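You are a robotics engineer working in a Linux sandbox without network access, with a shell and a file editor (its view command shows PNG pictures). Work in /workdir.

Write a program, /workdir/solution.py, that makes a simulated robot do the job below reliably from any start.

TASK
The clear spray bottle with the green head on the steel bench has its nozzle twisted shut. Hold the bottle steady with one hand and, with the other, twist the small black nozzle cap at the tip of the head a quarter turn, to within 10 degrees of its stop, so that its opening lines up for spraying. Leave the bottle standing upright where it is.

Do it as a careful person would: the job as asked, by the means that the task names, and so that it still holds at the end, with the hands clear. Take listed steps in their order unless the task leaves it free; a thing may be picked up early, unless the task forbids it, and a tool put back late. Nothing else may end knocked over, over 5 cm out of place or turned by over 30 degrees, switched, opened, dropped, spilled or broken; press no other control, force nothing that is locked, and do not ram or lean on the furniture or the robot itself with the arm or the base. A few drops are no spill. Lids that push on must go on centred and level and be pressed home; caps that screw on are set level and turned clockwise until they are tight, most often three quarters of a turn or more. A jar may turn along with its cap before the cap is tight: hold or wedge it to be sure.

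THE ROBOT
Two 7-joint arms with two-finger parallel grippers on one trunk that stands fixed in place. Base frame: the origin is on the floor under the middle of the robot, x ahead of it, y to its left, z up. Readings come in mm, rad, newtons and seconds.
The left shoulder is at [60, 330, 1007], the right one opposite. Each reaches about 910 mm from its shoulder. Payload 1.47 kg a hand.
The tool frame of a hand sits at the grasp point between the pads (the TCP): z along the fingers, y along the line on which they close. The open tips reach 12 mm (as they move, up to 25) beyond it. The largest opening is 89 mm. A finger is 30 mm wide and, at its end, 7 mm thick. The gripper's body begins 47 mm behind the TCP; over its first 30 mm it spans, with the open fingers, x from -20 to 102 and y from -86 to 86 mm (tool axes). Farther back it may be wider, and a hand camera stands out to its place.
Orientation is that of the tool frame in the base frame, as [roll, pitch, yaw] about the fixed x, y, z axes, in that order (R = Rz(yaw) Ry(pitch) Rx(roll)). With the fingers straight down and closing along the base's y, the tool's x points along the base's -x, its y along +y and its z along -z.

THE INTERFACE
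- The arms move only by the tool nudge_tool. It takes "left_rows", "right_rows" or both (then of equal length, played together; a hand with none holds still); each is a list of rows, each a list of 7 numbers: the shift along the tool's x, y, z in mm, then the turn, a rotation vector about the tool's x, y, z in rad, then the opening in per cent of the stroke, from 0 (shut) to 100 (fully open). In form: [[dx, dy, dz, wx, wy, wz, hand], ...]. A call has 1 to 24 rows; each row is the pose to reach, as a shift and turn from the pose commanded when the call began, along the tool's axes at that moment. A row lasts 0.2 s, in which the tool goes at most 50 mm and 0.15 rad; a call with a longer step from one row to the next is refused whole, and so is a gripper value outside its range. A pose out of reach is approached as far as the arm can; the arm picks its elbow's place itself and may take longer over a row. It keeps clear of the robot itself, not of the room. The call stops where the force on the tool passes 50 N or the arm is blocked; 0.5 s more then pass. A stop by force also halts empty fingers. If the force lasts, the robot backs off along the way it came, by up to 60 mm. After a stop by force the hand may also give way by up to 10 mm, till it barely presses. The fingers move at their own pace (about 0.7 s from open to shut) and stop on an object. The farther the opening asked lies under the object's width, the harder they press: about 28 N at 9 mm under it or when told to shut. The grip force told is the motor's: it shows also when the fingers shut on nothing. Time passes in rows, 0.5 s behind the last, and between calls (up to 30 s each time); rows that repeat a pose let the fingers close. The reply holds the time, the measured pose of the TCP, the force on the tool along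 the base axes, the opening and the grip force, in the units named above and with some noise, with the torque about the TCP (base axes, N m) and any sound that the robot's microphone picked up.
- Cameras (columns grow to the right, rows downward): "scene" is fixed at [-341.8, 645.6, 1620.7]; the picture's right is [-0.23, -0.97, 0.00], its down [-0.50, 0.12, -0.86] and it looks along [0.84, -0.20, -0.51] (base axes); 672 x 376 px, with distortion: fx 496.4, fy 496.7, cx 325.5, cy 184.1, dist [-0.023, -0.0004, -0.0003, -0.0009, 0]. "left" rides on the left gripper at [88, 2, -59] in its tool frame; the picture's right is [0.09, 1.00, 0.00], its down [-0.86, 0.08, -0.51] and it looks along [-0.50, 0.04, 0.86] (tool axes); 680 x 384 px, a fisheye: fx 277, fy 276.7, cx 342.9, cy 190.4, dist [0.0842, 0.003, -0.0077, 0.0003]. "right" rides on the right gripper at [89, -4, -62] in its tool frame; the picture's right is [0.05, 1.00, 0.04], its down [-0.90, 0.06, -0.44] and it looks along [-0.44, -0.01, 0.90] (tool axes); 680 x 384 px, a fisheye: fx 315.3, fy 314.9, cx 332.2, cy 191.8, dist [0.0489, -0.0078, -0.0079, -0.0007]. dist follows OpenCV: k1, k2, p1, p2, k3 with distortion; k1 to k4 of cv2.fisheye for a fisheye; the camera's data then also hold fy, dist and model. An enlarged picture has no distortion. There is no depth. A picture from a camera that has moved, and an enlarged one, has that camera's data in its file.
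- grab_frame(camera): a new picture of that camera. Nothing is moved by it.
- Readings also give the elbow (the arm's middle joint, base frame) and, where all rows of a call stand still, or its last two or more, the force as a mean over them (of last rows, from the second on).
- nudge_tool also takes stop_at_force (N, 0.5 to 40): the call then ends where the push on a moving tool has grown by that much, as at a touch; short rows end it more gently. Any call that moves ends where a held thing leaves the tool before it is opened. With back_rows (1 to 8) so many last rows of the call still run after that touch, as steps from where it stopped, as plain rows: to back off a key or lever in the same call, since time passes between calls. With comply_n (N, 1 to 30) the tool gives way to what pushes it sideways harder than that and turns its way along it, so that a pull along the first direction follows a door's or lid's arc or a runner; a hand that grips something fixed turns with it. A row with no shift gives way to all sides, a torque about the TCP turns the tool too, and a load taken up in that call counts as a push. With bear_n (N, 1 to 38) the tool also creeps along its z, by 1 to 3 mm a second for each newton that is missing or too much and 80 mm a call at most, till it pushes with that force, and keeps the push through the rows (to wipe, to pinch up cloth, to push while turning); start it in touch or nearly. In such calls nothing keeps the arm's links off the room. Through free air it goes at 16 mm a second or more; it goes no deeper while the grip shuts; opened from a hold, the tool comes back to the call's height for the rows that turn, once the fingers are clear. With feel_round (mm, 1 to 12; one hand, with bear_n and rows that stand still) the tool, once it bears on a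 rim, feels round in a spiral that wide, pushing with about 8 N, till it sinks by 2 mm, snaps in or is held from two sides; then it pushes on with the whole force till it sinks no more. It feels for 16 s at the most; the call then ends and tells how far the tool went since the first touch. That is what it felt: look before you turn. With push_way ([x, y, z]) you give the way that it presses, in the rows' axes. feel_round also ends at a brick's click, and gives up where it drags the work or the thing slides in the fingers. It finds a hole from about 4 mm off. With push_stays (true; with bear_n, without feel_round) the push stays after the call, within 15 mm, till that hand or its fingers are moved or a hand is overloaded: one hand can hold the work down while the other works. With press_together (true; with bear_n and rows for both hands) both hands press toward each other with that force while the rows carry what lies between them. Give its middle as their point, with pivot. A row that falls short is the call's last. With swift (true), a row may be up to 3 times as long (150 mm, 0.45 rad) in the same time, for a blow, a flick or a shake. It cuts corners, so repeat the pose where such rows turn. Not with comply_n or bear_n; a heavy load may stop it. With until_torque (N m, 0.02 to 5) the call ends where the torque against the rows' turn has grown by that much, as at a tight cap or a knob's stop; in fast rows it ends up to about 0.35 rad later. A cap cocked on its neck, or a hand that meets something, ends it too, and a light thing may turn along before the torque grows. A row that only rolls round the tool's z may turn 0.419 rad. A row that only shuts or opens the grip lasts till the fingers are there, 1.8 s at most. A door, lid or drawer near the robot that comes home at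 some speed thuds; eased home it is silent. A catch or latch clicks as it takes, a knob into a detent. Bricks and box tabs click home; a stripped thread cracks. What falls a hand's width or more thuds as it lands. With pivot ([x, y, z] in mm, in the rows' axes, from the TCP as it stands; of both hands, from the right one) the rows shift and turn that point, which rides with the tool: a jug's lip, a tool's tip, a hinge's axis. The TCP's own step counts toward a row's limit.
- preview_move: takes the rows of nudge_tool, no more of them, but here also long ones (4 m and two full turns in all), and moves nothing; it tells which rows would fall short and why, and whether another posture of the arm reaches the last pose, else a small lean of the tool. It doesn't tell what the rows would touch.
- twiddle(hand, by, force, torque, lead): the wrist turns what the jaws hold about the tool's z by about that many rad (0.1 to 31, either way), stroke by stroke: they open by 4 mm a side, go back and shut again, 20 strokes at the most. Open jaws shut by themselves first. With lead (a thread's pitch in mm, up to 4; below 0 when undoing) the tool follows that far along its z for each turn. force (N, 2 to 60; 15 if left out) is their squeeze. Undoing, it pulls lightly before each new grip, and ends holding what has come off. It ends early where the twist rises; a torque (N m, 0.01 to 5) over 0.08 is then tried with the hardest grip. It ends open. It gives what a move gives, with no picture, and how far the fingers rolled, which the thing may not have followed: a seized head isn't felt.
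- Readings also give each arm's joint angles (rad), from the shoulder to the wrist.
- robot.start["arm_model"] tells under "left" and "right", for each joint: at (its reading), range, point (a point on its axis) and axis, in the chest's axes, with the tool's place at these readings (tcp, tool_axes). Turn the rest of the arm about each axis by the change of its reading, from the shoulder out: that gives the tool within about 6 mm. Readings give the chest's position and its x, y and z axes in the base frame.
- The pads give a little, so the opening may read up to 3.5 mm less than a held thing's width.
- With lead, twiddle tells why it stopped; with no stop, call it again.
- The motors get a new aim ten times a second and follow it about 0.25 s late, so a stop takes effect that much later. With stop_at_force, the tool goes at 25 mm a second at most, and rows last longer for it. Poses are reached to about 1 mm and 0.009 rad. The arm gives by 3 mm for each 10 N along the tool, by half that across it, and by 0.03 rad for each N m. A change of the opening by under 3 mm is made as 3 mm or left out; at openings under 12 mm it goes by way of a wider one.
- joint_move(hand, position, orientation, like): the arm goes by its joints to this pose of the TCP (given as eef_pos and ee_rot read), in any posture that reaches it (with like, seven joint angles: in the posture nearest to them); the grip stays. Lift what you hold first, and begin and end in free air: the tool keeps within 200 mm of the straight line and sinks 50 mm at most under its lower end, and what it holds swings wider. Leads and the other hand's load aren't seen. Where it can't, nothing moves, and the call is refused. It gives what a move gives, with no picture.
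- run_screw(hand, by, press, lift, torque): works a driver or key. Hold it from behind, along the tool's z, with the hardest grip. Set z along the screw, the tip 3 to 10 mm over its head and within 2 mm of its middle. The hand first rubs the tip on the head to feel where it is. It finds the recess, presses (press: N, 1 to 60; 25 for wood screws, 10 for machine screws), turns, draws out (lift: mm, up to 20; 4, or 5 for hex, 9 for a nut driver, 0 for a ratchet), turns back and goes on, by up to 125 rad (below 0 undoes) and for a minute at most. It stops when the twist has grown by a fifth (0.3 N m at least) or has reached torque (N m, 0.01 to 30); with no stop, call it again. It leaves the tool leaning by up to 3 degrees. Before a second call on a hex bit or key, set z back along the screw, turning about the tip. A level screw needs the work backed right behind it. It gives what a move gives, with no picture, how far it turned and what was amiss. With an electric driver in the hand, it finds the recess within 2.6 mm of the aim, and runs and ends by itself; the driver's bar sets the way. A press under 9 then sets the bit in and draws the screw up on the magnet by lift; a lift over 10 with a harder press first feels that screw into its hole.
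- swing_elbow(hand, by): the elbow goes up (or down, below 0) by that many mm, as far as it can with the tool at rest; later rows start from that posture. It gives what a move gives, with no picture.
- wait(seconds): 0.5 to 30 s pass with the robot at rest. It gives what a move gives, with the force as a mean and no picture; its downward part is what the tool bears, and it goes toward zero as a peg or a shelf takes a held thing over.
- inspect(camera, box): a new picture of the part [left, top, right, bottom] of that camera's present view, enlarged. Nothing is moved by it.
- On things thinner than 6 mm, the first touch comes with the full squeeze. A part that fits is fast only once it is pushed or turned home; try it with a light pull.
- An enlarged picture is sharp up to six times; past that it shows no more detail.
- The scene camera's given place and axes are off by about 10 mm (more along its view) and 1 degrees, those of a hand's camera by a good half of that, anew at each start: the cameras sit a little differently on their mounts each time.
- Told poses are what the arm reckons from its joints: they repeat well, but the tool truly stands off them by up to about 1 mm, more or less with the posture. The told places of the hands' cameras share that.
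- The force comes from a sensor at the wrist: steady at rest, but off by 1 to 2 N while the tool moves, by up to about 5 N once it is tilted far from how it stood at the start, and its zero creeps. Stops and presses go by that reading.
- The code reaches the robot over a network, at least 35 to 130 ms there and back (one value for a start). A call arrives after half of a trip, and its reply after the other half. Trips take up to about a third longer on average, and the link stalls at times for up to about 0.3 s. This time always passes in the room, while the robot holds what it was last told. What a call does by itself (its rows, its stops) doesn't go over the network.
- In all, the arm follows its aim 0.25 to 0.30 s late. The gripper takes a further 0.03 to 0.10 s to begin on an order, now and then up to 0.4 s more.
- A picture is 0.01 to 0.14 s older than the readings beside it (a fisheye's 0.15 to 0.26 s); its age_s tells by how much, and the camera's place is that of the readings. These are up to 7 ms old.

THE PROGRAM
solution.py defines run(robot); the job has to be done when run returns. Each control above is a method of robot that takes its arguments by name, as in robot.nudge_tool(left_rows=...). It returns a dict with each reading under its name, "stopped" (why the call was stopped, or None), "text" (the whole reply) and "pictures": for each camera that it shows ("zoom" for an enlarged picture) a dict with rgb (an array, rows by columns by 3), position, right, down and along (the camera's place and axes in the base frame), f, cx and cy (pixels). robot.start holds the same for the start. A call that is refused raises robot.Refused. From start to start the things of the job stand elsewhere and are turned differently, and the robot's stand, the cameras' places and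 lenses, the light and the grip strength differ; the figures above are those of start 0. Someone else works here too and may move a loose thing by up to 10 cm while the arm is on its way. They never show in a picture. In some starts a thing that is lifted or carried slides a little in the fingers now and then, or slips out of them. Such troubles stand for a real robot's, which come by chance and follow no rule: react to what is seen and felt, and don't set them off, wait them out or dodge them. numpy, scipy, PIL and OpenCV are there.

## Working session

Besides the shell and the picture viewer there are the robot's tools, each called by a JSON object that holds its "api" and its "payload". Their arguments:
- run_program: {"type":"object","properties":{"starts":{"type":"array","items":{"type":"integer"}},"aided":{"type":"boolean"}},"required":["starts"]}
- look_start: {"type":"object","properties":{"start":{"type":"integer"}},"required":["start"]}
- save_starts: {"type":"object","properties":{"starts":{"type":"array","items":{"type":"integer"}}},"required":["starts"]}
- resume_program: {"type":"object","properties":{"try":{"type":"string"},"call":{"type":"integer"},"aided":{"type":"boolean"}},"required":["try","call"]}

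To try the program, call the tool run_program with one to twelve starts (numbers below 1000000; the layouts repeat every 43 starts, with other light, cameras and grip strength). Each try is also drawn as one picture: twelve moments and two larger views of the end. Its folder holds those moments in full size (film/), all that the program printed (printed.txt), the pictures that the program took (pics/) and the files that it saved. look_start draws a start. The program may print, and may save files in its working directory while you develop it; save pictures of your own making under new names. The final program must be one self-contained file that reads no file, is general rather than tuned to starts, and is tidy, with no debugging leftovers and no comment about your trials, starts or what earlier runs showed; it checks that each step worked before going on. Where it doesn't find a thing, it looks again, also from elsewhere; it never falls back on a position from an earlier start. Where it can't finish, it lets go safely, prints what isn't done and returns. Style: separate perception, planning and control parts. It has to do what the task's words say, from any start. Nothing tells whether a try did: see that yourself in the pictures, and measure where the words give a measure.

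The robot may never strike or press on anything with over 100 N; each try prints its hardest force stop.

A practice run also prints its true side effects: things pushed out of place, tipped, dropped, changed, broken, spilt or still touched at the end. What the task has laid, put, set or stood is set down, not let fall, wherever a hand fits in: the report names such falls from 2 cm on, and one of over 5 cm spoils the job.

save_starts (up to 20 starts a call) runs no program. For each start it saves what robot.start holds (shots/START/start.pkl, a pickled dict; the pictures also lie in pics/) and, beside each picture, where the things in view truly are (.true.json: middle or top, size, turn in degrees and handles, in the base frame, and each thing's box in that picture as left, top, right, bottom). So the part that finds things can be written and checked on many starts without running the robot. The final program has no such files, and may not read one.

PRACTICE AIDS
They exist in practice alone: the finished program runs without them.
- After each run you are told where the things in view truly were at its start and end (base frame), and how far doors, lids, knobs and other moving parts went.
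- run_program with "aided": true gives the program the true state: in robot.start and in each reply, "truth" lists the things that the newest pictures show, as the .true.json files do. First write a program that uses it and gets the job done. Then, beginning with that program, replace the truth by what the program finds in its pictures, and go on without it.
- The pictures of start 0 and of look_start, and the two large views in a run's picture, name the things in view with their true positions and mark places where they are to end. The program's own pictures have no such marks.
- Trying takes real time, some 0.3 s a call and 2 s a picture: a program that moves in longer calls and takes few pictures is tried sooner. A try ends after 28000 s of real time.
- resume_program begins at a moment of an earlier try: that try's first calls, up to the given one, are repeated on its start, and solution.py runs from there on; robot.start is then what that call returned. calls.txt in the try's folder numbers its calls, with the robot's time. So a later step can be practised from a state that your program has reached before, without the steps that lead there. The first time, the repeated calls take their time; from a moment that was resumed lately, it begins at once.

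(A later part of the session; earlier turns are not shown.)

```bash
cd /workdir/runs/023_start129; ls; cat printed.txt; echo ----; cat dbg.txt | cut -c1-260
```

```text
calls.txt
dbg.txt
film
film.png
log.pkl
pics
printed.txt
solution.py
Trying again: the spray bottle is nowhere to be seen.
Trying again: the spray bottle is nowhere to be seen.
Trying again: the pictures do not agree on the bottle's place.
Trying again: the two hands cannot both reach the bottle.
Trying again: the two hands cannot both reach the bottle.
Not done: twisting the nozzle open (the two hands cannot both reach the bottle).
Trying again: no hand can get to the bottle.
Trying again: no hand can get to the bottle.
Trying again: no hand can get to the bottle.
Trying again: no hand can get to the bottle.
Not done: putting the bottle back (no hand can get to the bottle).
Not done: leaving the bottle upright in its place (the last pictures do not show it there).
----
> survey
> travel (None, array([ 1.51, -0.97, -0.63,  1.43, -0.43,  2.12, -2.28])) (None, array([ 1.66, -1.18, -0.73,  1.4 , -0.16,  1.98, -2.25])) (None, array([ 1.58, -1.3 , -0.79,  1.39, -0.12,  1.7 , -2.13]))
   follow left t 2.3 [349.2, 374.6, 1291.7] F [0.0, -0.9, 0.0] Fo [0.1, -0.1, -0.2] tw 0.00 op 88.8 0.0  q [ 1.5  -0.96 -0.64  1.43 -0.42  2.12 -2.29] err 1.0 0.006
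   follow left t 4.1 [354.5, 363.8, 1317.0] F [-0.7, -0.8, 0.5] Fo [0.0, 0.2, -0.3] tw -0.00 op 88.8 0.0  q [ 1.64 -1.17 -0.74  1.4  -0.15  1.98 -2.26] err 1.2 0.006
   follow left t 5.8 [412.8, 426.2, 1350.7] F [-1.0, -1.6, 0.6] Fo [-0.1, 0.6, -0.2] tw -0.00 op 88.8 0.1  q [ 1.58 -1.3  -0.79  1.4  -0.12  1.7  -2.13] err 0.9 0.006
  TRAVEL left cost 0.05 [ 1.58 -1.3  -0.79  1.4  -0.12  1.7  -2.13] dev 0.00
> travel (None, array([ 0.63, -0.17,  0.07,  1.51,  0.21,  1.62, -2.18])) (None, array([ 0.59, -0.37, -0.07,  1.68,  0.41,  1.45, -2.34])) (None, array([ 0.46, -0.47, -0.27,  1.7 ,  0.61,  1.32, -2.14]))
   follow right t 8.9 [361.9, -9.3, 1235.5] F [0.1, 1.0, -0.5] Fo [-1.0, -1.1, 0.5] tw -0.01 op 88.8 0.1  q [ 0.62 -0.17  0.07  1.51  0.21  1.62 -2.19] err 1.0 0.004
   follow right t 10.5 [371.1, -48.9, 1284.4] F [1.5, 0.7, -0.3] Fo [-1.1, -1.3, 0.6] tw 0.00 op 88.8 0.0  q [ 0.58 -0.37 -0.06  1.68  0.41  1.45 -2.33] err 1.0 0.007
   follow right t 12.5 [436.0, -158.5, 1360.7] F [3.0, 0.5, -1.2] Fo [-0.7, -0.8, 0.4] tw 0.00 op 88.8 0.1  q [ 0.46 -0.47 -0.27  1.7   0.61  1.31 -2.15] err 1.3 0.004
  TRAVEL right cost 0.05 [ 0.46 -0.47 -0.27  1.7   0.61  1.31 -2.15] dev 0.00
   view 0 scene d993 share 0.97 hd 229.5
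   locate n1 [ 549.05  873.42 1082.56] hd -130.2 lean 0.1 s 1.030 misfit 0.8 sd 81.8 ERR [-26.76   7.66  -6.37] true hd -130 tilt 0 now 0.0
> travel (1155, array([ 1.08, -1.21, -0.48,  1.75, -0.69,  1.64, -1.39])) (None, array([ 0.83, -1.25, -0.41,  1.96, -0.92,  1.44, -1.07])) (None, array([ 0.6 , -1.32, -0.36,  2.18, -1.13,  1.31, -0.68]))
   follow left t 18.0 [363.4, 479.1, 1330.2] F [-0.1, -0.4, 0.2] Fo [2.9, 0.5, -0.7] tw 0.00 op 88.8 0.1  q [ 0.81 -1.07 -0.55  1.78 -0.45  1.5  -1.57] err 0.8 0.008
   swing_elbow left t 19.1 [363.3, 479.3, 1331.0] F [0.0, -0.4, 0.2] Fo [2.9, 0.3, -1.4] tw -0.00 op 88.8 0.1  q [ 1.09 -1.2  -0.48  1.75 -0.69  1.64 -1.38] 
   follow left t 21.0 [346.2, 535.9, 1342.1] F [0.3, -0.1, 0.2] Fo [3.1, 0.5, -1.0] tw -0.01 op 88.8 0.1  q [ 0.83 -1.26 -0.41  1.96 -0.93  1.45 -1.07] err 0.7 0.005
   follow left t 22.6 [316.3, 566.7, 1336.4] F [-0.1, 0.2, 0.0] Fo [2.4, 0.2, -1.1] tw -0.02 op 88.8 0.0  q [ 0.61 -1.33 -0.36  2.18 -1.14  1.31 -0.67] err 1.6 0.004
  TRAVEL left cost 0.11 [ 0.61 -1.33 -0.36  2.18 -1.14  1.31 -0.67] dev 0.01
   view 1 left d516 share 0.96 hd 229.3
   locate n2 [ 529.94  856.73 1092.2 ] hd -130.6 lean 0.2 s 1.019 misfit 2.9 sd 26.1 ERR [-2.23  3.47  3.1 ] true hd -130 tilt 0 now 0.0
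> travel (None, array([ 0.62, -0.51, -0.35,  1.97,  1.23,  1.18, -2.05])) (None, array([ 0.64, -0.63, -0.33,  2.17,  1.44,  1.11, -1.95])) (None, array([ 0.65, -0.75, -0.3 ,  2.36,  1.64,  1.03, -1.84]))
   follow right t 27.0 [413.7, -81.7, 1371.5] F [4.2, 0.8, -0.5] Fo [0.5, 0.1, 0.3] tw -0.01 op 88.8 0.0  q [ 0.62 -0.52 -0.35  1.98  1.23  1.18 -2.05] err 0.6 0.004
   follow right t 28.4 [389.0, -77.2, 1365.2] F [4.0, 0.3, 0.0] Fo [0.1, -0.4, 0.5] tw -0.03 op 88.8 0.0  q [ 0.64 -0.63 -0.33  2.16  1.44  1.1  -1.95] err 0.9 0.005
   follow right t 29.9 [366.2, -77.7, 1347.1] F [4.8, 0.2, -0.2] Fo [0.4, -0.3, 0.4] tw -0.02 op 88.8 0.1  q [ 0.65 -0.75 -0.3   2.36  1.64  1.03 -1.84] err 0.4 0.003
  TRAVEL right cost 0.06 [ 0.65 -0.75 -0.3   2.36  1.64  1.03 -1.84] dev 0.00
   view 2 right d1085 share 0.97 hd -130.3
   locate n3 [ 530.45  858.09 1090.08] hd -130.5 lean 0.3 s 1.016 misfit 3.8 sd 20.5 ERR [-3.77  3.09  1.05] true hd -130 tilt 0 now 0.0
> travel (None, array([ 0.67, -1.15, -0.42,  1.94, -1.1 ,  1.46, -0.96])) (None, array([ 0.8 , -0.98, -0.48,  1.69, -0.9 ,  1.68, -1.19])) (None, array([ 0.9 , -0.83, -0.49,  1.48, -0.96,  1.84, -1.72]))
   follow left t 33.2 [326.7, 603.6, 1354.5] F [0.4, -0.3, 0.2] Fo [4.3, 0.4, 0.0] tw -0.01 op 88.8 0.3  q [ 0.66 -1.15 -0.42  1.93 -1.09  1.45 -0.97] err 1.4 0.005
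   follow left t 34.6 [343.3, 576.1, 1340.0] F [0.4, -0.1, 0.0] Fo [4.3, 0.0, -0.6] tw -0.00 op 88.8 0.1  q [ 0.79 -0.99 -0.48  1.7  -0.9   1.68 -1.18] err 1.1 0.004
   follow left t 36.5 [349.4, 573.9, 1371.7] F [0.3, 0.0, 0.2] Fo [4.4, 0.0, 0.0] tw -0.01 op 88.8 0.1  q [ 0.89 -0.82 -0.49  1.47 -0.95  1.83 -1.73] err 0.4 0.003
  TRAVEL left cost 0.06 [ 0.89 -0.82 -0.49  1.47 -0.95  1.83 -1.73] dev 0.01
   view 3 left d518 share 0.93 hd 229.2
   locate n4 [ 524.52  856.9  1090.78] hd -130.3 lean 0.4 s 1.014 misfit 5.7 sd 17.6 ERR [ 0.9  -0.5   1.63] true hd -130 tilt 0 now 0.0
> travel (None, array([ 0.6 , -0.86, -0.15,  2.37,  1.61,  0.87, -1.35])) (None, array([ 0.51, -0.96,  0.03,  2.38,  1.54,  0.69, -0.8 ])) (None, array([ 0.35, -1.01,  0.21,  2.39,  1.44,  0.51, -0.32]))
   follow right t 40.2 [335.8, -68.2, 1366.4] F [4.8, 0.4, -0.2] Fo [0.5, -0.2, 0.0] tw -0.02 op 88.8 0.1  q [ 0.59 -0.86 -0.15  2.37  1.61  0.87 -1.34] err 0.8 0.004
   follow right t 41.7 [311.6, -59.1, 1374.8] F [4.3, -0.1, -0.7] Fo [0.3, 0.2, 0.0] tw -0.01 op 88.8 0.1  q [ 0.5  -0.96  0.03  2.38  1.55  0.69 -0.8 ] err 0.5 0.005
   follow right t 43.1 [325.6, -64.1, 1367.1] F [3.9, -0.4, -1.0] Fo [0.4, -0.1, 0.1] tw -0.01 op 88.8 0.0  q [ 0.35 -1.    0.21  2.39  1.45  0.52 -0.33] err 0.3 0.005
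  TRAVEL right cost 0.07 [ 0.35 -1.    0.21  2.39  1.45  0.52 -0.33] dev 0.01
   view 4 right d1092 share 0.97 hd 229.6
   locate n5 [ 523.08  855.65 1091.38] hd -130.3 lean 0.6 s 1.011 misfit 11.3 sd 2.7 ERR [ 2.61 -0.82  2.12] true hd -130 tilt 0 now 0.0
  HOLDS 0.0s []
  WORKPLACE 4.6s [ 422.14  478.94 1091.38] -130.33826543490926
> move_bottle
> take_hold
> travel (None, array([ 0.73, -0.38, -0.61,  1.51, -1.31,  1.75, -1.61])) (None, array([ 0.57,  0.1 , -0.81,  1.52, -1.34,  1.64, -1.58])) (None, array([ 0.13,  0.56, -0.69,  1.58, -0.85,  1.06, -1.32]))
   view 5 right d1091 share 0.97 hd 229.7
   locate n6 [ 522.9   855.52 1091.41] hd -130.3 lean 0.7 s 1.008 misfit 12.5 sd 2.5 ERR [ 2.67 -0.84  2.12] true hd -130 tilt 0 now 0.0
   follow left t 54.7 [407.9, 617.0, 1388.9] F [0.5, -0.4, 0.2] Fo [4.5, 0.0, -1.3] tw 0.01 op 88.8 0.0  q [ 0.73 -0.38 -0.61  1.51 -1.32  1.75 -1.6 ] err 0.4 0.006
   view 6 right d1086 share 0.95 hd 230.0
   locate n6 [ 522.9   855.56 1091.37] hd -130.3 lean 0.7 s 1.008 misfit 12.7 sd 2.5 ERR [ 2.65 -0.86  2.09] true hd -130 tilt 0 now 0.0
   follow left t 59.0 [471.4, 656.4, 1324.8] F [0.1, -0.2, 0.4] Fo [4.5, -0.2, -1.2] tw -0.01 op 88.8 0.0  q [ 0.55  0.1  -0.78  1.52 -1.35  1.64 -1.59] err 0.5 0.006
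   view 7 right d1088 share 0.97 hd 229.8
   locate n6 [ 522.88  855.48 1091.44] hd -130.3 lean 0.7 s 1.008 misfit 12.5 sd 2.5 ERR [ 2.71 -0.83  2.16] true hd -130 tilt 0 now 0.0
   follow left t 62.1 [520.3, 666.3, 1258.7] F [0.0, -0.4, 0.4] Fo [4.2, 0.2, -1.1] tw 0.01 op 88.8 0.1  q [ 0.46  0.27 -0.78  1.53 -1.26  1.5  -1.47] err 0.3 0.008
   view 8 right d1089 share 0.95 hd 229.7
   locate n6 [ 522.86  855.45 1091.47] hd -130.3 lean 0.7 s 1.008 misfit 12.6 sd 2.5 ERR [ 2.75 -0.82  2.2 ] true hd -130 tilt 0 now 0.0
   follow left t 65.2 [552.1, 697.0, 1159.4] F [0.0, -0.4, -0.1] Fo [4.0, 0.0, -0.9] tw 0.01 op 88.8 0.0  q [ 0.35  0.43 -0.78  1.55 -1.1   1.3  -1.4 ] err 1.5 0.003
   view 9 right NONE None
   view 10 left d229 share 0.96 hd 226.8
   locate n6 [ 524.44  859.44 1089.52] hd -130.3 lean 0.3 s 1.021 misfit 27.0 sd 1.9 ERR [-0.63 -2.15  0.7 ] true hd -130 tilt 0 now 0.0
   follow left t 68.7 [556.3, 743.0, 1025.1] F [0.6, -0.8, 0.1] Fo [4.2, -0.2, -1.0] tw 0.01 op 88.8 0.2  q [ 0.12  0.56 -0.68  1.57 -0.85  1.07 -1.32] err 1.3 0.005
  TRAVEL left cost 0.26 [ 0.12  0.56 -0.68  1.57 -0.85  1.07 -1.32] dev 0.01
   view 11 right NONE None
   view 12 left d226 share 0.97 hd 228.4
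   locate n7 [ 524.24  858.99 1089.77] hd -130.2 lean 0.3 s 1.010 misfit 28.6 sd 1.6 ERR [-0.72 -1.93  0.93] true hd -130 tilt 0 now 0.0
   follow left t 74.3 [544.3, 785.6, 995.8] F [0.3, -0.2, 0.1] Fo [4.2, 0.1, -1.1] tw 0.01 op 88.8 0.0  q [ 0.03  0.62 -0.69  1.57 -0.85  0.96 -1.31] err 1.3 0.004
   view 13 right NONE None
   view 14 scene d992 share 0.97 hd 229.5
   locate n8 [ 524.24  858.98 1089.78] hd -130.2 lean 0.4 s 1.009 misfit 29.2 sd 1.5 ERR [-0.75 -1.95  0.96] true hd -130 tilt 0 now 0.0
   follow left t 79.7 [527.1, 849.2, 959.4] F [0.0, -0.3, 0.1] Fo [4.2, 0.1, -1.0] tw 0.01 op 88.8 0.1  q [-0.11  0.73 -0.68  1.52 -0.85  0.82 -1.32] err 1.2 0.004
   view 15 right NONE None
   view 16 scene d986 share 0.97 hd 229.2
   locate n8 [ 524.23  858.98 1089.78] hd -130.2 lean 0.3 s 1.009 misfit 29.3 sd 1.5 ERR [-0.74 -1.95  0.95] true hd -130 tilt 0 now 0.0
   grip left t 83.0 [527.4, 849.1, 959.7] F [0.2, -0.3, 0.3] Fo [4.2, 0.2, -1.0] tw -0.00 op 56.8 0.0  q [-0.11  0.73 -0.68  1.52 -0.84  0.82 -1.32] 
   grip left t 84.4 [527.4, 849.1, 959.7] F [0.3, -0.3, 0.1] Fo [4.1, 0.2, -1.1] tw 0.01 op 46.0 0.0  q [-0.11  0.73 -0.68  1.52 -0.84  0.82 -1.32] 
   grip left t 86.4 [527.3, 849.0, 959.8] F [0.2, -0.5, 0.2] Fo [4.2, 0.1, -1.0] tw 0.00 op 42.1 19.8  q [-0.11  0.73 -0.68  1.52 -0.84  0.82 -1.32] 
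   forget
> carry
   follow left t 87.6 [527.2, 849.1, 962.1] F [0.2, -0.3, -2.0] Fo [4.1, 0.0, -1.0] tw -0.00 op 42.1 19.0  q [-0.11  0.72 -0.68  1.52 -0.84  0.82 -1.32] err 0.7 0.002
   follow left t 95.5 [424.8, 472.7, 961.1] F [0.2, 0.0, 0.7] Fo [4.0, 0.3, -0.5] tw -0.04 op 41.6 19.6  q [ 0.67  0.06 -0.53  2.25 -0.91  1.51 -0.77] err 2.3 0.018
   follow left t 97.3 [425.7, 472.0, 960.5] F [-1.1, -0.7, 2.8] Fo [3.9, 0.4, -0.5] tw 0.07 op 41.6 19.3  q [ 0.67  0.07 -0.52  2.25 -0.91  1.52 -0.76] err 1.0 0.012
   forget
> let_go
   grip left t 98.7 [426.9, 472.7, 959.6] F [-0.2, -0.3, 0.1] Fo [4.0, 0.3, -0.6] tw -0.01 op 53.1 0.3  q [ 0.66  0.07 -0.53  2.25 -0.91  1.51 -0.76] 
   grip left t 100.3 [426.9, 472.7, 959.6] F [-0.1, -0.4, 0.1] Fo [4.0, 0.2, -0.6] tw -0.01 op 88.8 0.1  q [ 0.66  0.07 -0.53  2.25 -0.91  1.51 -0.76] 
   forget
   follow left t 101.7 [444.3, 407.6, 996.0] F [0.1, 0.0, -0.1] Fo [4.1, -0.1, -0.8] tw -0.01 op 88.8 0.1  q [ 0.73  0.11 -0.44  2.08 -0.81  1.68 -0.79] err 0.7 0.003
   follow left t 103.0 [454.9, 366.5, 1024.1] F [0.1, -0.2, -2.1] Fo [4.0, 0.0, -0.9] tw -0.11 op 88.8 0.0  q [ 0.76  0.16 -0.4   1.95 -0.76  1.79 -0.81] err 1.0 0.003
> survey
> travel (None, array([ 0.84, -0.08, -0.34,  1.77, -0.75,  1.89, -0.63])) (None, array([ 0.91, -0.26, -0.21,  1.64, -0.8 ,  1.97, -0.45])) (None, array([ 0.99, -0.46,  0.04,  1.47, -0.83,  2.08, -0.28]))
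   follow left t 105.2 [455.0, 316.1, 1145.4] F [0.4, -0.2, -2.6] Fo [4.2, -0.6, -0.9] tw 0.01 op 88.8 0.0  q [ 0.82 -0.07 -0.32  1.77 -0.75  1.89 -0.64] err 0.1 0.004
   follow left t 106.6 [422.8, 277.4, 1251.6] F [0.6, -0.2, -2.1] Fo [4.3, -0.1, -0.9] tw 0.11 op 88.8 0.0  q [ 0.97 -0.26 -0.25  1.64 -0.81  1.98 -0.44] err 1.0 0.007
   follow left t 108.3 [324.2, 244.8, 1371.5] F [0.8, -0.5, -2.4] Fo [3.9, 0.0, -1.0] tw 0.17 op 88.8 0.0  q [ 1.05 -0.46  0.01  1.47 -0.85  2.1  -0.27] err 0.8 0.004
  TRAVEL left cost 0.05 [ 1.05 -0.46  0.01  1.47 -0.85  2.1  -0.27] dev 0.06
   view 17 left NONE None
> travel (None, array([ 0.42, -0.83,  0.08,  2.34,  1.37,  0.66, -0.79])) (None, array([ 0.54, -0.79, -0.14,  2.31,  1.37,  0.89, -1.23])) (None, array([ 0.66, -0.74, -0.37,  2.28,  1.37,  1.13, -1.67]))
   follow right t 112.1 [364.9, -51.7, 1330.8] F [3.6, 0.3, -1.1] Fo [0.4, -0.1, -2.2] tw -0.01 op 88.8 0.0  q [ 0.42 -0.83  0.08  2.34  1.36  0.65 -0.78] err 0.2 0.005
   follow right t 113.5 [362.7, -67.0, 1333.8] F [4.0, 0.9, -0.6] Fo [0.4, -0.1, -2.1] tw -0.00 op 88.8 0.1  q [ 0.55 -0.79 -0.14  2.31  1.36  0.88 -1.22] err 0.2 0.005
   follow right t 115.0 [358.5, -89.4, 1335.4] F [4.3, 0.4, -0.3] Fo [0.4, 0.1, -1.9] tw -0.00 op 88.8 0.1  q [ 0.67 -0.74 -0.37  2.29  1.37  1.13 -1.68] err 0.6 0.006
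  TRAVEL right cost 0.07 [ 0.67 -0.74 -0.37  2.29  1.37  1.13 -1.68] dev 0.01
   view 18 right NONE None
   view 19 right NONE None
   view 20 right NONE None
> travel (None, array([ 1.28, -0.6 , -0.24,  1.44, -0.69,  1.91, -0.9 ])) (None, array([ 1.65, -0.78, -0.45,  1.44, -0.53,  1.72, -1.53])) (None, array([ 1.92, -0.81, -0.74,  1.42, -0.52,  1.49, -1.79]))
   follow left t 119.9 [350.8, 247.3, 1380.5] F [-0.2, -0.4, -2.1] Fo [3.8, 0.5, 0.1] tw 0.10 op 88.8 0.0  q [ 1.28 -0.6  -0.24  1.44 -0.69  1.92 -0.91] err 0.8 0.002
   follow left t 122.3 [360.6, 195.5, 1394.8] F [-0.7, -0.3, -1.9] Fo [4.0, 0.6, -0.3] tw 0.14 op 88.8 0.1  q [ 1.66 -0.79 -0.44  1.45 -0.55  1.71 -1.51] err 0.9 0.011
   follow left t 123.6 [449.9, 146.7, 1376.7] F [-0.7, -1.1, -1.4] Fo [3.7, 0.2, -0.4] tw 0.14 op 88.8 0.0  q [ 1.94 -0.81 -0.74  1.41 -0.53  1.5  -1.78] err 1.0 0.003
  TRAVEL left cost 0.08 [ 1.94 -0.81 -0.74  1.41 -0.53  1.5  -1.78] dev 0.02
> travel (None, array([ 0.42, -0.87, -0.49,  2.32,  1.23,  1.12, -1.23])) (None, array([ 0.11, -1.02, -0.43,  2.38,  1.08,  1.08, -0.79])) (None, array([-0.23, -1.16, -0.35,  2.44,  0.96,  1.06, -0.36]))
   follow right t 126.8 [393.5, -235.6, 1334.2] F [3.9, 0.4, -0.9] Fo [-0.4, -0.6, -2.0] tw -0.03 op 88.8 0.1  q [ 0.41 -0.87 -0.49  2.33  1.23  1.12 -1.24] err 0.8 0.002
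   follow right t 128.5 [370.7, -317.5, 1330.7] F [4.5, -0.2, -1.1] Fo [-0.4, -0.6, -1.8] tw -0.02 op 88.8 0.0  q [ 0.1  -1.02 -0.42  2.38  1.08  1.08 -0.79] err 0.7 0.007
   follow right t 130.2 [330.3, -388.3, 1327.8] F [3.3, 0.0, -1.3] Fo [-0.5, -0.9, -1.9] tw -0.00 op 88.8 0.1  q [-0.22 -1.16 -0.36  2.44  0.96  1.06 -0.36] err 1.3 0.005
  TRAVEL right cost 0.07 [-0.22 -1.16 -0.36  2.44  0.96  1.06 -0.36] dev 0.01
   view 21 left NONE None
   view 22 left NONE None
   view 23 left NONE None
   view 24 left NONE None
   view 25 left NONE None
   view 26 right NONE None
   view 27 right NONE None
   view 28 scene NONE None
   view 29 scene NONE None
   view 30 scene NONE None
> travel (None, array([ 1.57, -0.91, -0.63,  1.53, -0.68,  1.54, -1.61])) (None, array([ 1.25, -0.95, -0.51,  1.66, -0.85,  1.65, -1.48])) (None, array([ 0.89, -1.13, -0.4 ,  1.78, -1.02,  1.68, -1.21]))
< truncated lines 149-826 >
...ERR [  4.26  14.59 -12.09] true hd -47 tilt 90 now 0.0
> travel (None, array([ 0.11, -0.74,  0.16,  1.84, -0.63,  1.81,  0.19])) (None, array([ 0.04, -0.88,  0.29,  1.96, -0.74,  1.76,  0.42])) (None, array([-0.07, -0.82,  0.11,  1.99, -0.67,  1.75,  0.63]))
   follow left t 817.8 [302.8, 395.1, 1314.6] F [-0.2, 0.1, 0.2] Fo [3.3, 1.2, -0.7] tw -0.00 op 88.8 0.0  q [ 0.1  -0.74  0.16  1.84 -0.62  1.81  0.19] err 0.8 0.004
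   follow left t 819.3 [272.5, 386.0, 1336.2] F [0.2, 0.0, 0.1] Fo [3.1, 1.0, -0.4] tw -0.00 op 88.8 0.0  q [ 0.06 -0.88  0.29  1.97 -0.75  1.76  0.41] err 0.5 0.010
   follow left t 820.9 [274.2, 467.1, 1291.3] F [-0.3, 0.0, 0.4] Fo [3.2, 0.8, -0.6] tw -0.01 op 88.8 0.0  q [-0.07 -0.82  0.11  1.98 -0.67  1.75  0.64] err 0.6 0.005
  TRAVEL left cost 0.04 [-0.07 -0.82  0.11  1.98 -0.67  1.75  0.64] dev 0.00
   view 182 left NONE None
   view 183 left NONE None
> travel (None, array([ 0.41, -0.92, -0.48,  2.1 ,  0.71,  1.54, -0.67])) (None, array([ 0.23, -0.94, -0.33,  2.08,  0.66,  1.55, -0.31])) (None, array([ 0.08, -0.94, -0.17,  2.06,  0.66,  1.54,  0.05]))
   follow right t 825.1 [302.8, -254.4, 1314.1] F [3.6, 0.5, -1.0] Fo [-0.1, -0.2, 0.4] tw 0.01 op 88.8 0.0  q [ 0.41 -0.92 -0.48  2.1   0.71  1.54 -0.68] err 0.5 0.007
   follow right t 826.6 [292.7, -248.8, 1317.2] F [2.9, 0.8, -1.1] Fo [-0.1, 0.0, 0.4] tw 0.01 op 88.8 0.0  q [ 0.23 -0.94 -0.33  2.08  0.67  1.55 -0.31] err 0.9 0.010
   follow right t 828.1 [293.3, -228.2, 1319.9] F [2.5, 0.4, -1.3] Fo [-0.1, -0.1, 0.4] tw 0.02 op 88.8 0.0  q [ 0.08 -0.94 -0.18  2.06  0.66  1.54  0.04] err 0.9 0.007
  TRAVEL right cost 0.05 [ 0.08 -0.94 -0.18  2.06  0.66  1.54  0.04] dev 0.01
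   view 184 right d1919 share 0.86 hd 40.0
   locate n18 [141.13 958.03  39.37] hd 40.9 lean 0.7 s 0.981 misfit 49.7 sd 3.9 ERR [  4.27  14.52 -12.08] true hd -47 tilt 90 now 0.0
> travel (None, array([ 0.09, -0.75,  0.11,  1.87, -0.67,  1.85,  0.14])) (None, array([ 0.17, -0.7 ,  0.11,  1.8 , -0.54,  1.88,  0.04])) (None, array([ 0.28, -0.71,  0.12,  1.72, -0.43,  1.91, -0.13]))
   follow left t 832.3 [289.2, 431.4, 1303.0] F [-0.2, 0.0, 0.4] Fo [2.4, 0.7, -1.4] tw 0.00 op 88.8 0.0  q [ 0.08 -0.74  0.11  1.87 -0.66  1.85  0.14] err 1.2 0.006
   follow left t 833.5 [299.0, 384.6, 1298.8] F [-0.2, 0.0, 0.2] Fo [2.3, 0.7, -1.1] tw -0.01 op 88.8 0.1  q [ 0.17 -0.71  0.11  1.81 -0.55  1.89  0.05] err 1.4 0.007
   follow left t 835.0 [289.5, 333.3, 1317.2] F [-0.1, -0.1, 0.3] Fo [2.3, 0.7, -1.2] tw 0.00 op 88.8 0.0  q [ 0.28 -0.71  0.11  1.71 -0.43  1.91 -0.13] err 1.1 0.009
  TRAVEL left cost 0.04 [ 0.28 -0.71  0.11  1.71 -0.43  1.91 -0.13] dev 0.01
   view 185 left NONE None
   view 186 left NONE None
> travel (None, array([ 0.02, -0.78, -0.23,  1.82,  0.57,  1.74,  0.3 ])) (None, array([-0.03, -0.64, -0.27,  1.58,  0.47,  1.93,  0.49])) (None, array([-0.12, -0.48, -0.32,  1.35,  0.39,  2.15,  0.78]))
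   follow right t 839.1 [297.0, -278.8, 1340.7] F [2.1, 0.8, -0.6] Fo [-0.1, 0.1, 0.2] tw 0.02 op 88.8 0.1  q [ 0.01 -0.79 -0.23  1.82  0.57  1.74  0.3 ] err 0.5 0.006
   follow right t 840.5 [293.5, -328.5, 1352.7] F [1.6, 0.9, -0.9] Fo [-0.3, 0.3, 0.1] tw 0.02 op 88.8 0.2  q [-0.03 -0.64 -0.28  1.58  0.47  1.93  0.49] err 0.7 0.004
   follow right t 842.2 [282.2, -379.7, 1355.4] F [0.7, 1.4, -0.8] Fo [-0.2, 0.0, 0.2] tw 0.02 op 88.8 0.1  q [-0.12 -0.48 -0.33  1.35  0.38  2.15  0.78] err 0.7 0.005
  TRAVEL right cost 0.05 [-0.12 -0.48 -0.33  1.35  0.38  2.15  0.78] dev 0.01
   view 187 right NONE None
   view 188 right NONE None
> travel (None, array([ 0.12, -0.75,  0.02,  1.75, -0.19,  1.58,  0.51])) (None, array([ 0.05, -0.79, -0.12,  1.81,  0.08,  1.5 ,  0.88])) (None, array([-0.01, -0.85, -0.25,  1.86,  0.36,  1.4 ,  1.21]))
   follow left t 847.7 [339.9, 335.3, 1343.8] F [-0.3, -0.2, 0.3] Fo [1.1, 0.6, -0.5] tw -0.00 op 88.8 0.1  q [ 0.11 -0.75  0.02  1.75 -0.19  1.58  0.51] err 0.8 0.003
   follow left t 849.7 [343.7, 349.8, 1341.3] F [-0.4, -0.3, 0.1] Fo [1.1, 0.7, -0.7] tw -0.00 op 88.8 0.0  q [ 0.05 -0.79 -0.12  1.8   0.07  1.51  0.88] err 0.7 0.007
   follow left t 851.8 [340.6, 364.2, 1371.8] F [-0.4, -0.6, 0.6] Fo [1.1, 0.3, -0.8] tw 0.00 op 88.8 0.0  q [-0.02 -0.85 -0.24  1.87  0.37  1.4   1.22] err 0.2 0.004
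  TRAVEL left cost 0.07 [-0.02 -0.85 -0.24  1.87  0.37  1.4   1.22] dev 0.00
> travel (None, array([-0.23, -0.38, -0.21,  1.2 ,  0.27,  2.09,  1.13])) (None, array([-0.28, -0.34, -0.22,  1.17,  0.44,  2.05,  1.5 ])) (None, array([-0.32, -0.24, -0.27,  1.14,  0.65,  2.06,  1.9 ]))
   follow right t 855.5 [316.3, -404.4, 1374.6] F [0.6, 0.5, -0.6] Fo [-0.6, -0.8, 0.6] tw 0.02 op 88.8 0.1  q [-0.23 -0.38 -0.21  1.2   0.27  2.1   1.13] err 0.7 0.006
   follow right t 856.9 [340.3, -388.4, 1392.8] F [0.9, 0.2, -1.0] Fo [-0.5, -0.8, 0.5] tw 0.02 op 88.8 0.0  q [-0.29 -0.34 -0.22  1.17  0.44  2.06  1.5 ] err 1.3 0.005
   follow right t 858.6 [377.1, -383.5, 1393.8] F [1.1, 0.2, -0.9] Fo [-0.6, -0.8, 0.5] tw 0.01 op 88.8 0.0  q [-0.33 -0.24 -0.27  1.15  0.65  2.05  1.9 ] err 0.4 0.005
  TRAVEL right cost 0.05 [-0.33 -0.24 -0.27  1.15  0.65  2.05  1.9 ] dev 0.01
   view 189 right NONE None
   view 190 right d1993 share 0.90 hd 42.0
   locate n18 [141.05 958.07  39.38] hd 41.0 lean 0.7 s 0.983 misfit 50.7 sd 3.9 ERR [  4.35  14.71 -12.03] true hd -47 tilt 90 now 0.0
> travel (None, array([ 0.1 , -0.78, -0.12,  1.79, -0.07,  1.6 ,  0.65])) (None, array([ 0.23, -0.75, -0.02,  1.75, -0.2 ,  1.75,  0.32])) (None, array([ 0.33, -0.71,  0.1 ,  1.71, -0.45,  1.92, -0.1 ]))
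   follow left t 864.0 [332.9, 369.3, 1320.4] F [-0.2, -0.5, 0.4] Fo [1.6, 0.2, -1.3] tw -0.01 op 88.8 0.1  q [ 0.11 -0.78 -0.12  1.8  -0.07  1.6   0.65] err 0.6 0.005
   follow left t 866.0 [311.3, 330.4, 1312.5] F [-0.4, 0.1, 0.2] Fo [1.3, 0.0, -1.1] tw 0.00 op 88.8 0.1  q [ 0.23 -0.75 -0.02  1.75 -0.19  1.75  0.32] err 0.4 0.006
   follow left t 868.1 [289.2, 332.9, 1316.1] F [-0.5, 0.1, 0.5] Fo [1.3, 0.5, -0.8] tw -0.00 op 88.8 0.1  q [ 0.32 -0.71  0.1   1.71 -0.45  1.92 -0.11] err 0.3 0.005
  TRAVEL left cost 0.07 [ 0.32 -0.71  0.1   1.71 -0.45  1.92 -0.11] dev 0.01
   view 191 left NONE None
   view 192 left NONE None
   view 193 left NONE None
> travel (None, array([-0.24, -0.3 , -0.06,  1.13,  0.53,  2.03,  1.84])) (None, array([-0.11, -0.36,  0.23,  1.16,  0.39,  1.99,  1.71])) (None, array([ 0.  , -0.31,  0.47,  1.16,  0.3 ,  1.89,  1.5 ]))
   follow right t 873.4 [366.5, -295.6, 1401.3] F [1.3, 0.2, -0.7] Fo [-0.3, 0.0, 0.3] tw 0.02 op 88.8 0.1  q [-0.24 -0.3  -0.06  1.14  0.52  2.02  1.84] err 0.8 0.005
   follow right t 875.2 [328.2, -171.0, 1391.5] F [0.6, 0.4, -0.3] Fo [-0.2, 0.0, 0.1] tw 0.02 op 88.8 0.0  q [-0.11 -0.35  0.23  1.15  0.38  2.    1.71] err 0.6 0.004
   follow right t 877.0 [307.1, -67.3, 1372.4] F [0.8, 0.3, -0.9] Fo [-0.1, -0.1, 0.1] tw 0.01 op 88.8 0.1  q [ 0.01 -0.32  0.46  1.17  0.3   1.88  1.5 ] err 1.0 0.008
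  TRAVEL right cost 0.04 [ 0.01 -0.32  0.46  1.17  0.3   1.88  1.5 ] dev 0.01
   view 194 right NONE None
   view 195 right d1849 share 0.90 hd 40.8
   locate n19 [141.06 957.35  40.14] hd 40.7 lean 0.9 s 0.980 misfit 57.1 sd 3.6 ERR [  3.64  13.93 -11.16] true hd -47 tilt 90 now 0.0
> move_bottle
> take_hold
Trying again: no hand can get to the bottle.
> leave_cap
> leave_bottle
> survey
> travel (None, array([ 0.18, -0.78,  0.1 ,  1.78, -0.49,  1.87,  0.18])) (None, array([ 0.07, -0.81,  0.09,  1.89, -0.52,  1.81,  0.42])) (None, array([-0.07, -0.82,  0.11,  1.99, -0.67,  1.75,  0.64]))
   follow left t 881.3 [280.0, 378.3, 1317.3] F [-0.2, -0.1, 0.3] Fo [0.9, 0.3, -0.5] tw -0.01 op 88.8 0.1  q [ 0.2  -0.78  0.09  1.78 -0.5   1.88  0.18] err 0.4 0.004
   follow left t 882.7 [281.4, 410.6, 1295.8] F [0.0, -0.1, 0.2] Fo [0.8, 0.5, -0.4] tw -0.01 op 88.8 0.1  q [ 0.08 -0.81  0.09  1.89 -0.53  1.81  0.42] err 0.4 0.002
   follow left t 884.2 [273.9, 466.6, 1291.1] F [-0.2, 0.0, 0.3] Fo [1.0, 0.4, -0.6] tw -0.02 op 88.8 0.1  q [-0.06 -0.82  0.1   1.99 -0.67  1.75  0.64] err 0.5 0.003
  TRAVEL left cost 0.04 [-0.06 -0.82  0.1   1.99 -0.67  1.75  0.64] dev 0.00
   view 196 left NONE None
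   view 197 left NONE None
> travel (None, array([ 0.08, -0.44,  0.3 ,  1.43,  0.43,  1.67,  1.11])) (None, array([ 0.2 , -0.62,  0.18,  1.7 ,  0.5 ,  1.55,  0.7 ])) (None, array([ 0.29, -0.83,  0.07,  1.96,  0.59,  1.32,  0.33]))
   follow right t 888.2 [327.5, -70.9, 1359.3] F [1.1, 0.6, -1.0] Fo [-0.4, -0.1, 0.1] tw 0.01 op 88.8 0.0  q [ 0.08 -0.44  0.3   1.43  0.43  1.68  1.12] err 0.8 0.009
   follow right t 889.6 [301.5, -78.9, 1337.4] F [1.9, 0.4, -1.2] Fo [-0.1, -0.2, 0.1] tw 0.03 op 88.8 0.1  q [ 0.2  -0.62  0.18  1.7   0.5   1.55  0.69] err 0.6 0.004
   follow right t 891.1 [294.4, -103.3, 1345.7] F [3.3, 0.5, -1.2] Fo [-0.1, 0.0, 0.2] tw 0.01 op 88.8 0.1  q [ 0.29 -0.83  0.07  1.96  0.58  1.32  0.33] err 0.9 0.005
  TRAVEL right cost 0.07 [ 0.29 -0.83  0.07  1.96  0.58  1.32  0.33] dev 0.00
   view 198 right d1870 share 0.86 hd 38.4
   locate n20 [141.08 957.02  40.5 ] hd 40.4 lean 1.0 s 0.978 misfit 61.1 sd 3.4 ERR [  3.24  13.45 -10.68] true hd -47 tilt 90 now 0.0
> travel (None, array([ 0.05, -0.75,  0.09,  1.88, -0.62,  1.76,  0.39])) (None, array([ 0.19, -0.74,  0.12,  1.79, -0.54,  1.79,  0.16])) (None, array([ 0.31, -0.71,  0.11,  1.71, -0.45,  1.92, -0.11]))
   follow left t 894.9 [304.7, 434.4, 1303.6] F [-0.1, 0.0, 0.1] Fo [2.6, 0.8, -1.3] tw -0.01 op 88.8 0.1  q [ 0.07 -0.75  0.08  1.89 -0.63  1.76  0.4 ] err 0.3 0.007
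   follow left t 896.3 [308.3, 369.3, 1326.4] F [-0.2, 0.2, 0.2] Fo [2.2, 0.5, -1.1] tw -0.01 op 88.8 0.1  q [ 0.19 -0.74  0.12  1.79 -0.54  1.78  0.16] err 0.9 0.007
   follow left t 897.8 [288.9, 332.8, 1316.4] F [0.2, 0.2, 0.0] Fo [2.3, 0.2, -1.3] tw -0.01 op 88.8 0.1  q [ 0.3  -0.71  0.11  1.71 -0.44  1.92 -0.11] err 0.3 0.008
  TRAVEL left cost 0.04 [ 0.3  -0.71  0.11  1.71 -0.44  1.92 -0.11] dev 0.00
   view 199 left NONE None
   view 200 left NONE None
   view 201 left NONE None
> travel (None, array([ 0.19, -0.73,  0.05,  1.81,  0.47,  1.54,  0.58])) (None, array([ 0.1 , -0.63,  0.07,  1.64,  0.44,  1.73,  0.88])) (None, array([ 0.  , -0.54,  0.09,  1.48,  0.39,  1.9 ,  1.18]))
   follow right t 902.5 [308.7, -146.6, 1335.6] F [1.7, 0.4, -1.0] Fo [-0.1, 0.3, 0.2] tw 0.01 op 88.8 0.0  q [ 0.18 -0.74  0.05  1.81  0.48  1.54  0.58] err 0.6 0.007
   follow right t 903.9 [308.0, -164.9, 1339.6] F [1.3, 0.8, -1.2] Fo [-0.1, 0.1, 0.0] tw 0.02 op 88.8 0.1  q [ 0.1  -0.63  0.07  1.64  0.44  1.73  0.88] err 1.1 0.005
   follow right t 905.4 [310.0, -193.9, 1349.3] F [1.5, 0.8, -0.8] Fo [0.0, -0.1, 0.2] tw 0.02 op 88.8 0.0  q [-0.   -0.54  0.09  1.47  0.39  1.9   1.18] err 1.2 0.002
  TRAVEL right cost 0.05 [-0.   -0.54  0.09  1.47  0.39  1.9   1.18] dev 0.00
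   view 202 right d1884 share 0.90 hd 42.5
   locate n21 [141.01 956.99  40.53] hd 40.5 lean 1.0 s 0.977 misfit 63.1 sd 3.4 ERR [  3.16  13.49 -10.67] true hd -47 tilt 90 now 0.0
> travel (None, array([ 0.19, -0.77,  0.09,  1.78, -0.53,  1.87,  0.1 ])) (None, array([ 0.02, -0.82,  0.09,  1.88, -0.59,  1.82,  0.45])) (None, array([-0.07, -0.82,  0.11,  1.99, -0.67,  1.75,  0.64]))
   follow left t 909.1 [283.3, 387.1, 1317.8] F [-0.3, -0.1, 0.5] Fo [1.0, 0.8, -0.8] tw -0.02 op 88.8 0.0  q [ 0.2  -0.77  0.08  1.78 -0.53  1.88  0.1 ] err 0.2 0.004
   follow left t 910.9 [267.3, 438.0, 1310.8] F [0.1, 0.0, -0.1] Fo [0.9, 0.7, -0.8] tw -0.02 op 88.8 0.0  q [ 0.02 -0.82  0.09  1.87 -0.6   1.83  0.45] err 0.8 0.005
   follow left t 912.2 [274.0, 466.5, 1290.8] F [-0.4, -0.1, 0.1] Fo [0.9, 0.3, -0.9] tw -0.02 op 88.8 0.1  q [-0.06 -0.83  0.1   1.99 -0.67  1.75  0.64] err 0.4 0.005
  TRAVEL left cost 0.04 [-0.06 -0.83  0.1   1.99 -0.67  1.75  0.64] dev 0.01
   view 203 left NONE None
   view 204 left NONE None
> travel (None, array([ 0.1 , -0.64,  0.09,  1.64,  0.46,  1.71,  0.89])) (None, array([ 0.19, -0.73,  0.04,  1.81,  0.61,  1.45,  0.63])) (None, array([ 0.27, -0.84,  0.07,  1.96,  0.6 ,  1.32,  0.33]))
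   follow right t 916.4 [303.6, -154.0, 1346.5] F [1.5, -0.1, -1.3] Fo [0.0, -0.2, 0.2] tw 0.02 op 88.8 0.0  q [ 0.1  -0.64  0.09  1.64  0.46  1.71  0.88] err 0.7 0.005
   follow right t 917.8 [315.1, -125.6, 1367.7] F [1.9, 0.2, -1.1] Fo [-0.1, -0.1, 0.0] tw 0.01 op 88.8 0.0  q [ 0.19 -0.73  0.04  1.81  0.61  1.44  0.63] err 0.7 0.004
   follow right t 919.2 [293.0, -103.7, 1346.6] F [2.2, 0.1, -0.8] Fo [0.1, -0.3, 0.0] tw 0.02 op 88.8 0.0  q [ 0.28 -0.84  0.07  1.96  0.59  1.33  0.33] err 1.0 0.005
  TRAVEL right cost 0.05 [ 0.28 -0.84  0.07  1.96  0.59  1.33  0.33] dev 0.01
   view 205 right d1870 share 0.82 hd 38.8
   locate n22 [141.06 956.6   40.95] hd 40.2 lean 1.1 s 0.975 misfit 67.1 sd 3.3 ERR [  2.79  12.99 -10.16] true hd -47 tilt 90 now 0.0
> travel (None, array([ 0.1 , -0.8 ,  0.18,  1.93, -0.66,  1.83,  0.25])) (None, array([ 0.18, -0.76,  0.15,  1.82, -0.55,  1.88,  0.09])) (None, array([ 0.29, -0.71,  0.11,  1.72, -0.44,  1.91, -0.12]))
   follow left t 923.4 [283.6, 403.1, 1299.2] F [-0.2, 0.3, 0.1] Fo [2.4, 0.4, -1.0] tw -0.01 op 88.8 0.2  q [ 0.11 -0.8   0.18  1.93 -0.67  1.84  0.26] err 1.2 0.006
   follow left t 924.6 [284.4, 374.8, 1307.7] F [0.1, -0.3, 0.2] Fo [2.3, 0.5, -1.1] tw -0.02 op 88.8 0.2  q [ 0.19 -0.76  0.14  1.83 -0.56  1.88  0.09] err 0.9 0.004
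   follow left t 926.1 [290.1, 332.8, 1316.6] F [-0.2, -0.1, 0.0] Fo [2.3, 0.6, -1.4] tw -0.02 op 88.8 0.1  q [ 0.3  -0.71  0.11  1.72 -0.44  1.91 -0.12] err 1.1 0.004
  TRAVEL left cost 0.04 [ 0.3  -0.71  0.11  1.72 -0.44  1.91 -0.12] dev 0.01
   view 206 left NONE None
   view 207 left NONE None
   view 208 left NONE None
> travel (None, array([ 0.19, -0.75, -0.1 ,  1.77,  0.48,  1.58,  0.49])) (None, array([ 0.1 , -0.62, -0.22,  1.57,  0.39,  1.84,  0.67])) (None, array([ 0.03, -0.51, -0.38,  1.36,  0.33,  2.12,  0.84]))
   follow right t 930.7 [314.3, -207.8, 1359.6] F [1.7, 0.8, -1.3] Fo [-0.4, 0.2, 0.2] tw 0.02 op 88.8 0.1  q [ 0.19 -0.75 -0.1   1.77  0.48  1.59  0.48] err 0.3 0.004
   follow right t 932.2 [316.1, -295.7, 1356.8] F [1.3, 0.7, -1.1] Fo [0.0, 0.0, 0.1] tw 0.02 op 88.8 0.1  q [ 0.1  -0.63 -0.22  1.57  0.39  1.84  0.67] err 0.8 0.006
   follow right t 933.6 [283.7, -380.2, 1355.4] F [1.6, 1.0, -0.9] Fo [0.1, 0.1, 0.1] tw 0.02 op 88.8 0.1  q [ 0.03 -0.5  -0.38  1.35  0.34  2.13  0.84] err 1.4 0.005
  TRAVEL right cost 0.05 [ 0.03 -0.5  -0.38  1.35  0.34  2.13  0.84] dev 0.01
   view 209 right d1993 share 0.94 hd 42.3
   locate n22 [140.93 957.58  39.75] hd 40.5 lean 1.0 s 0.979 misfit 67.3 sd 3.3 ERR [  3.54  14.03 -11.41] true hd -47 tilt 90 now 0.0
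> move_bottle
> take_hold
Not done: putting the bottle back (no hand can get to the bottle).
> check_bottle
   view 210 left NONE None
   view 211 left NONE None
   view 212 left NONE None
   view 213 right d1995 share 0.91 hd 42.0
   locate n23 [140.87 958.01  39.19] hd 40.5 lean 1.1 s 0.980 misfit 70.4 sd 3.2 ERR [  3.81  14.43 -11.95] true hd -47 tilt 90 now 0.0
Not done: leaving the bottle upright in its place (the last pictures do not show it there).
```

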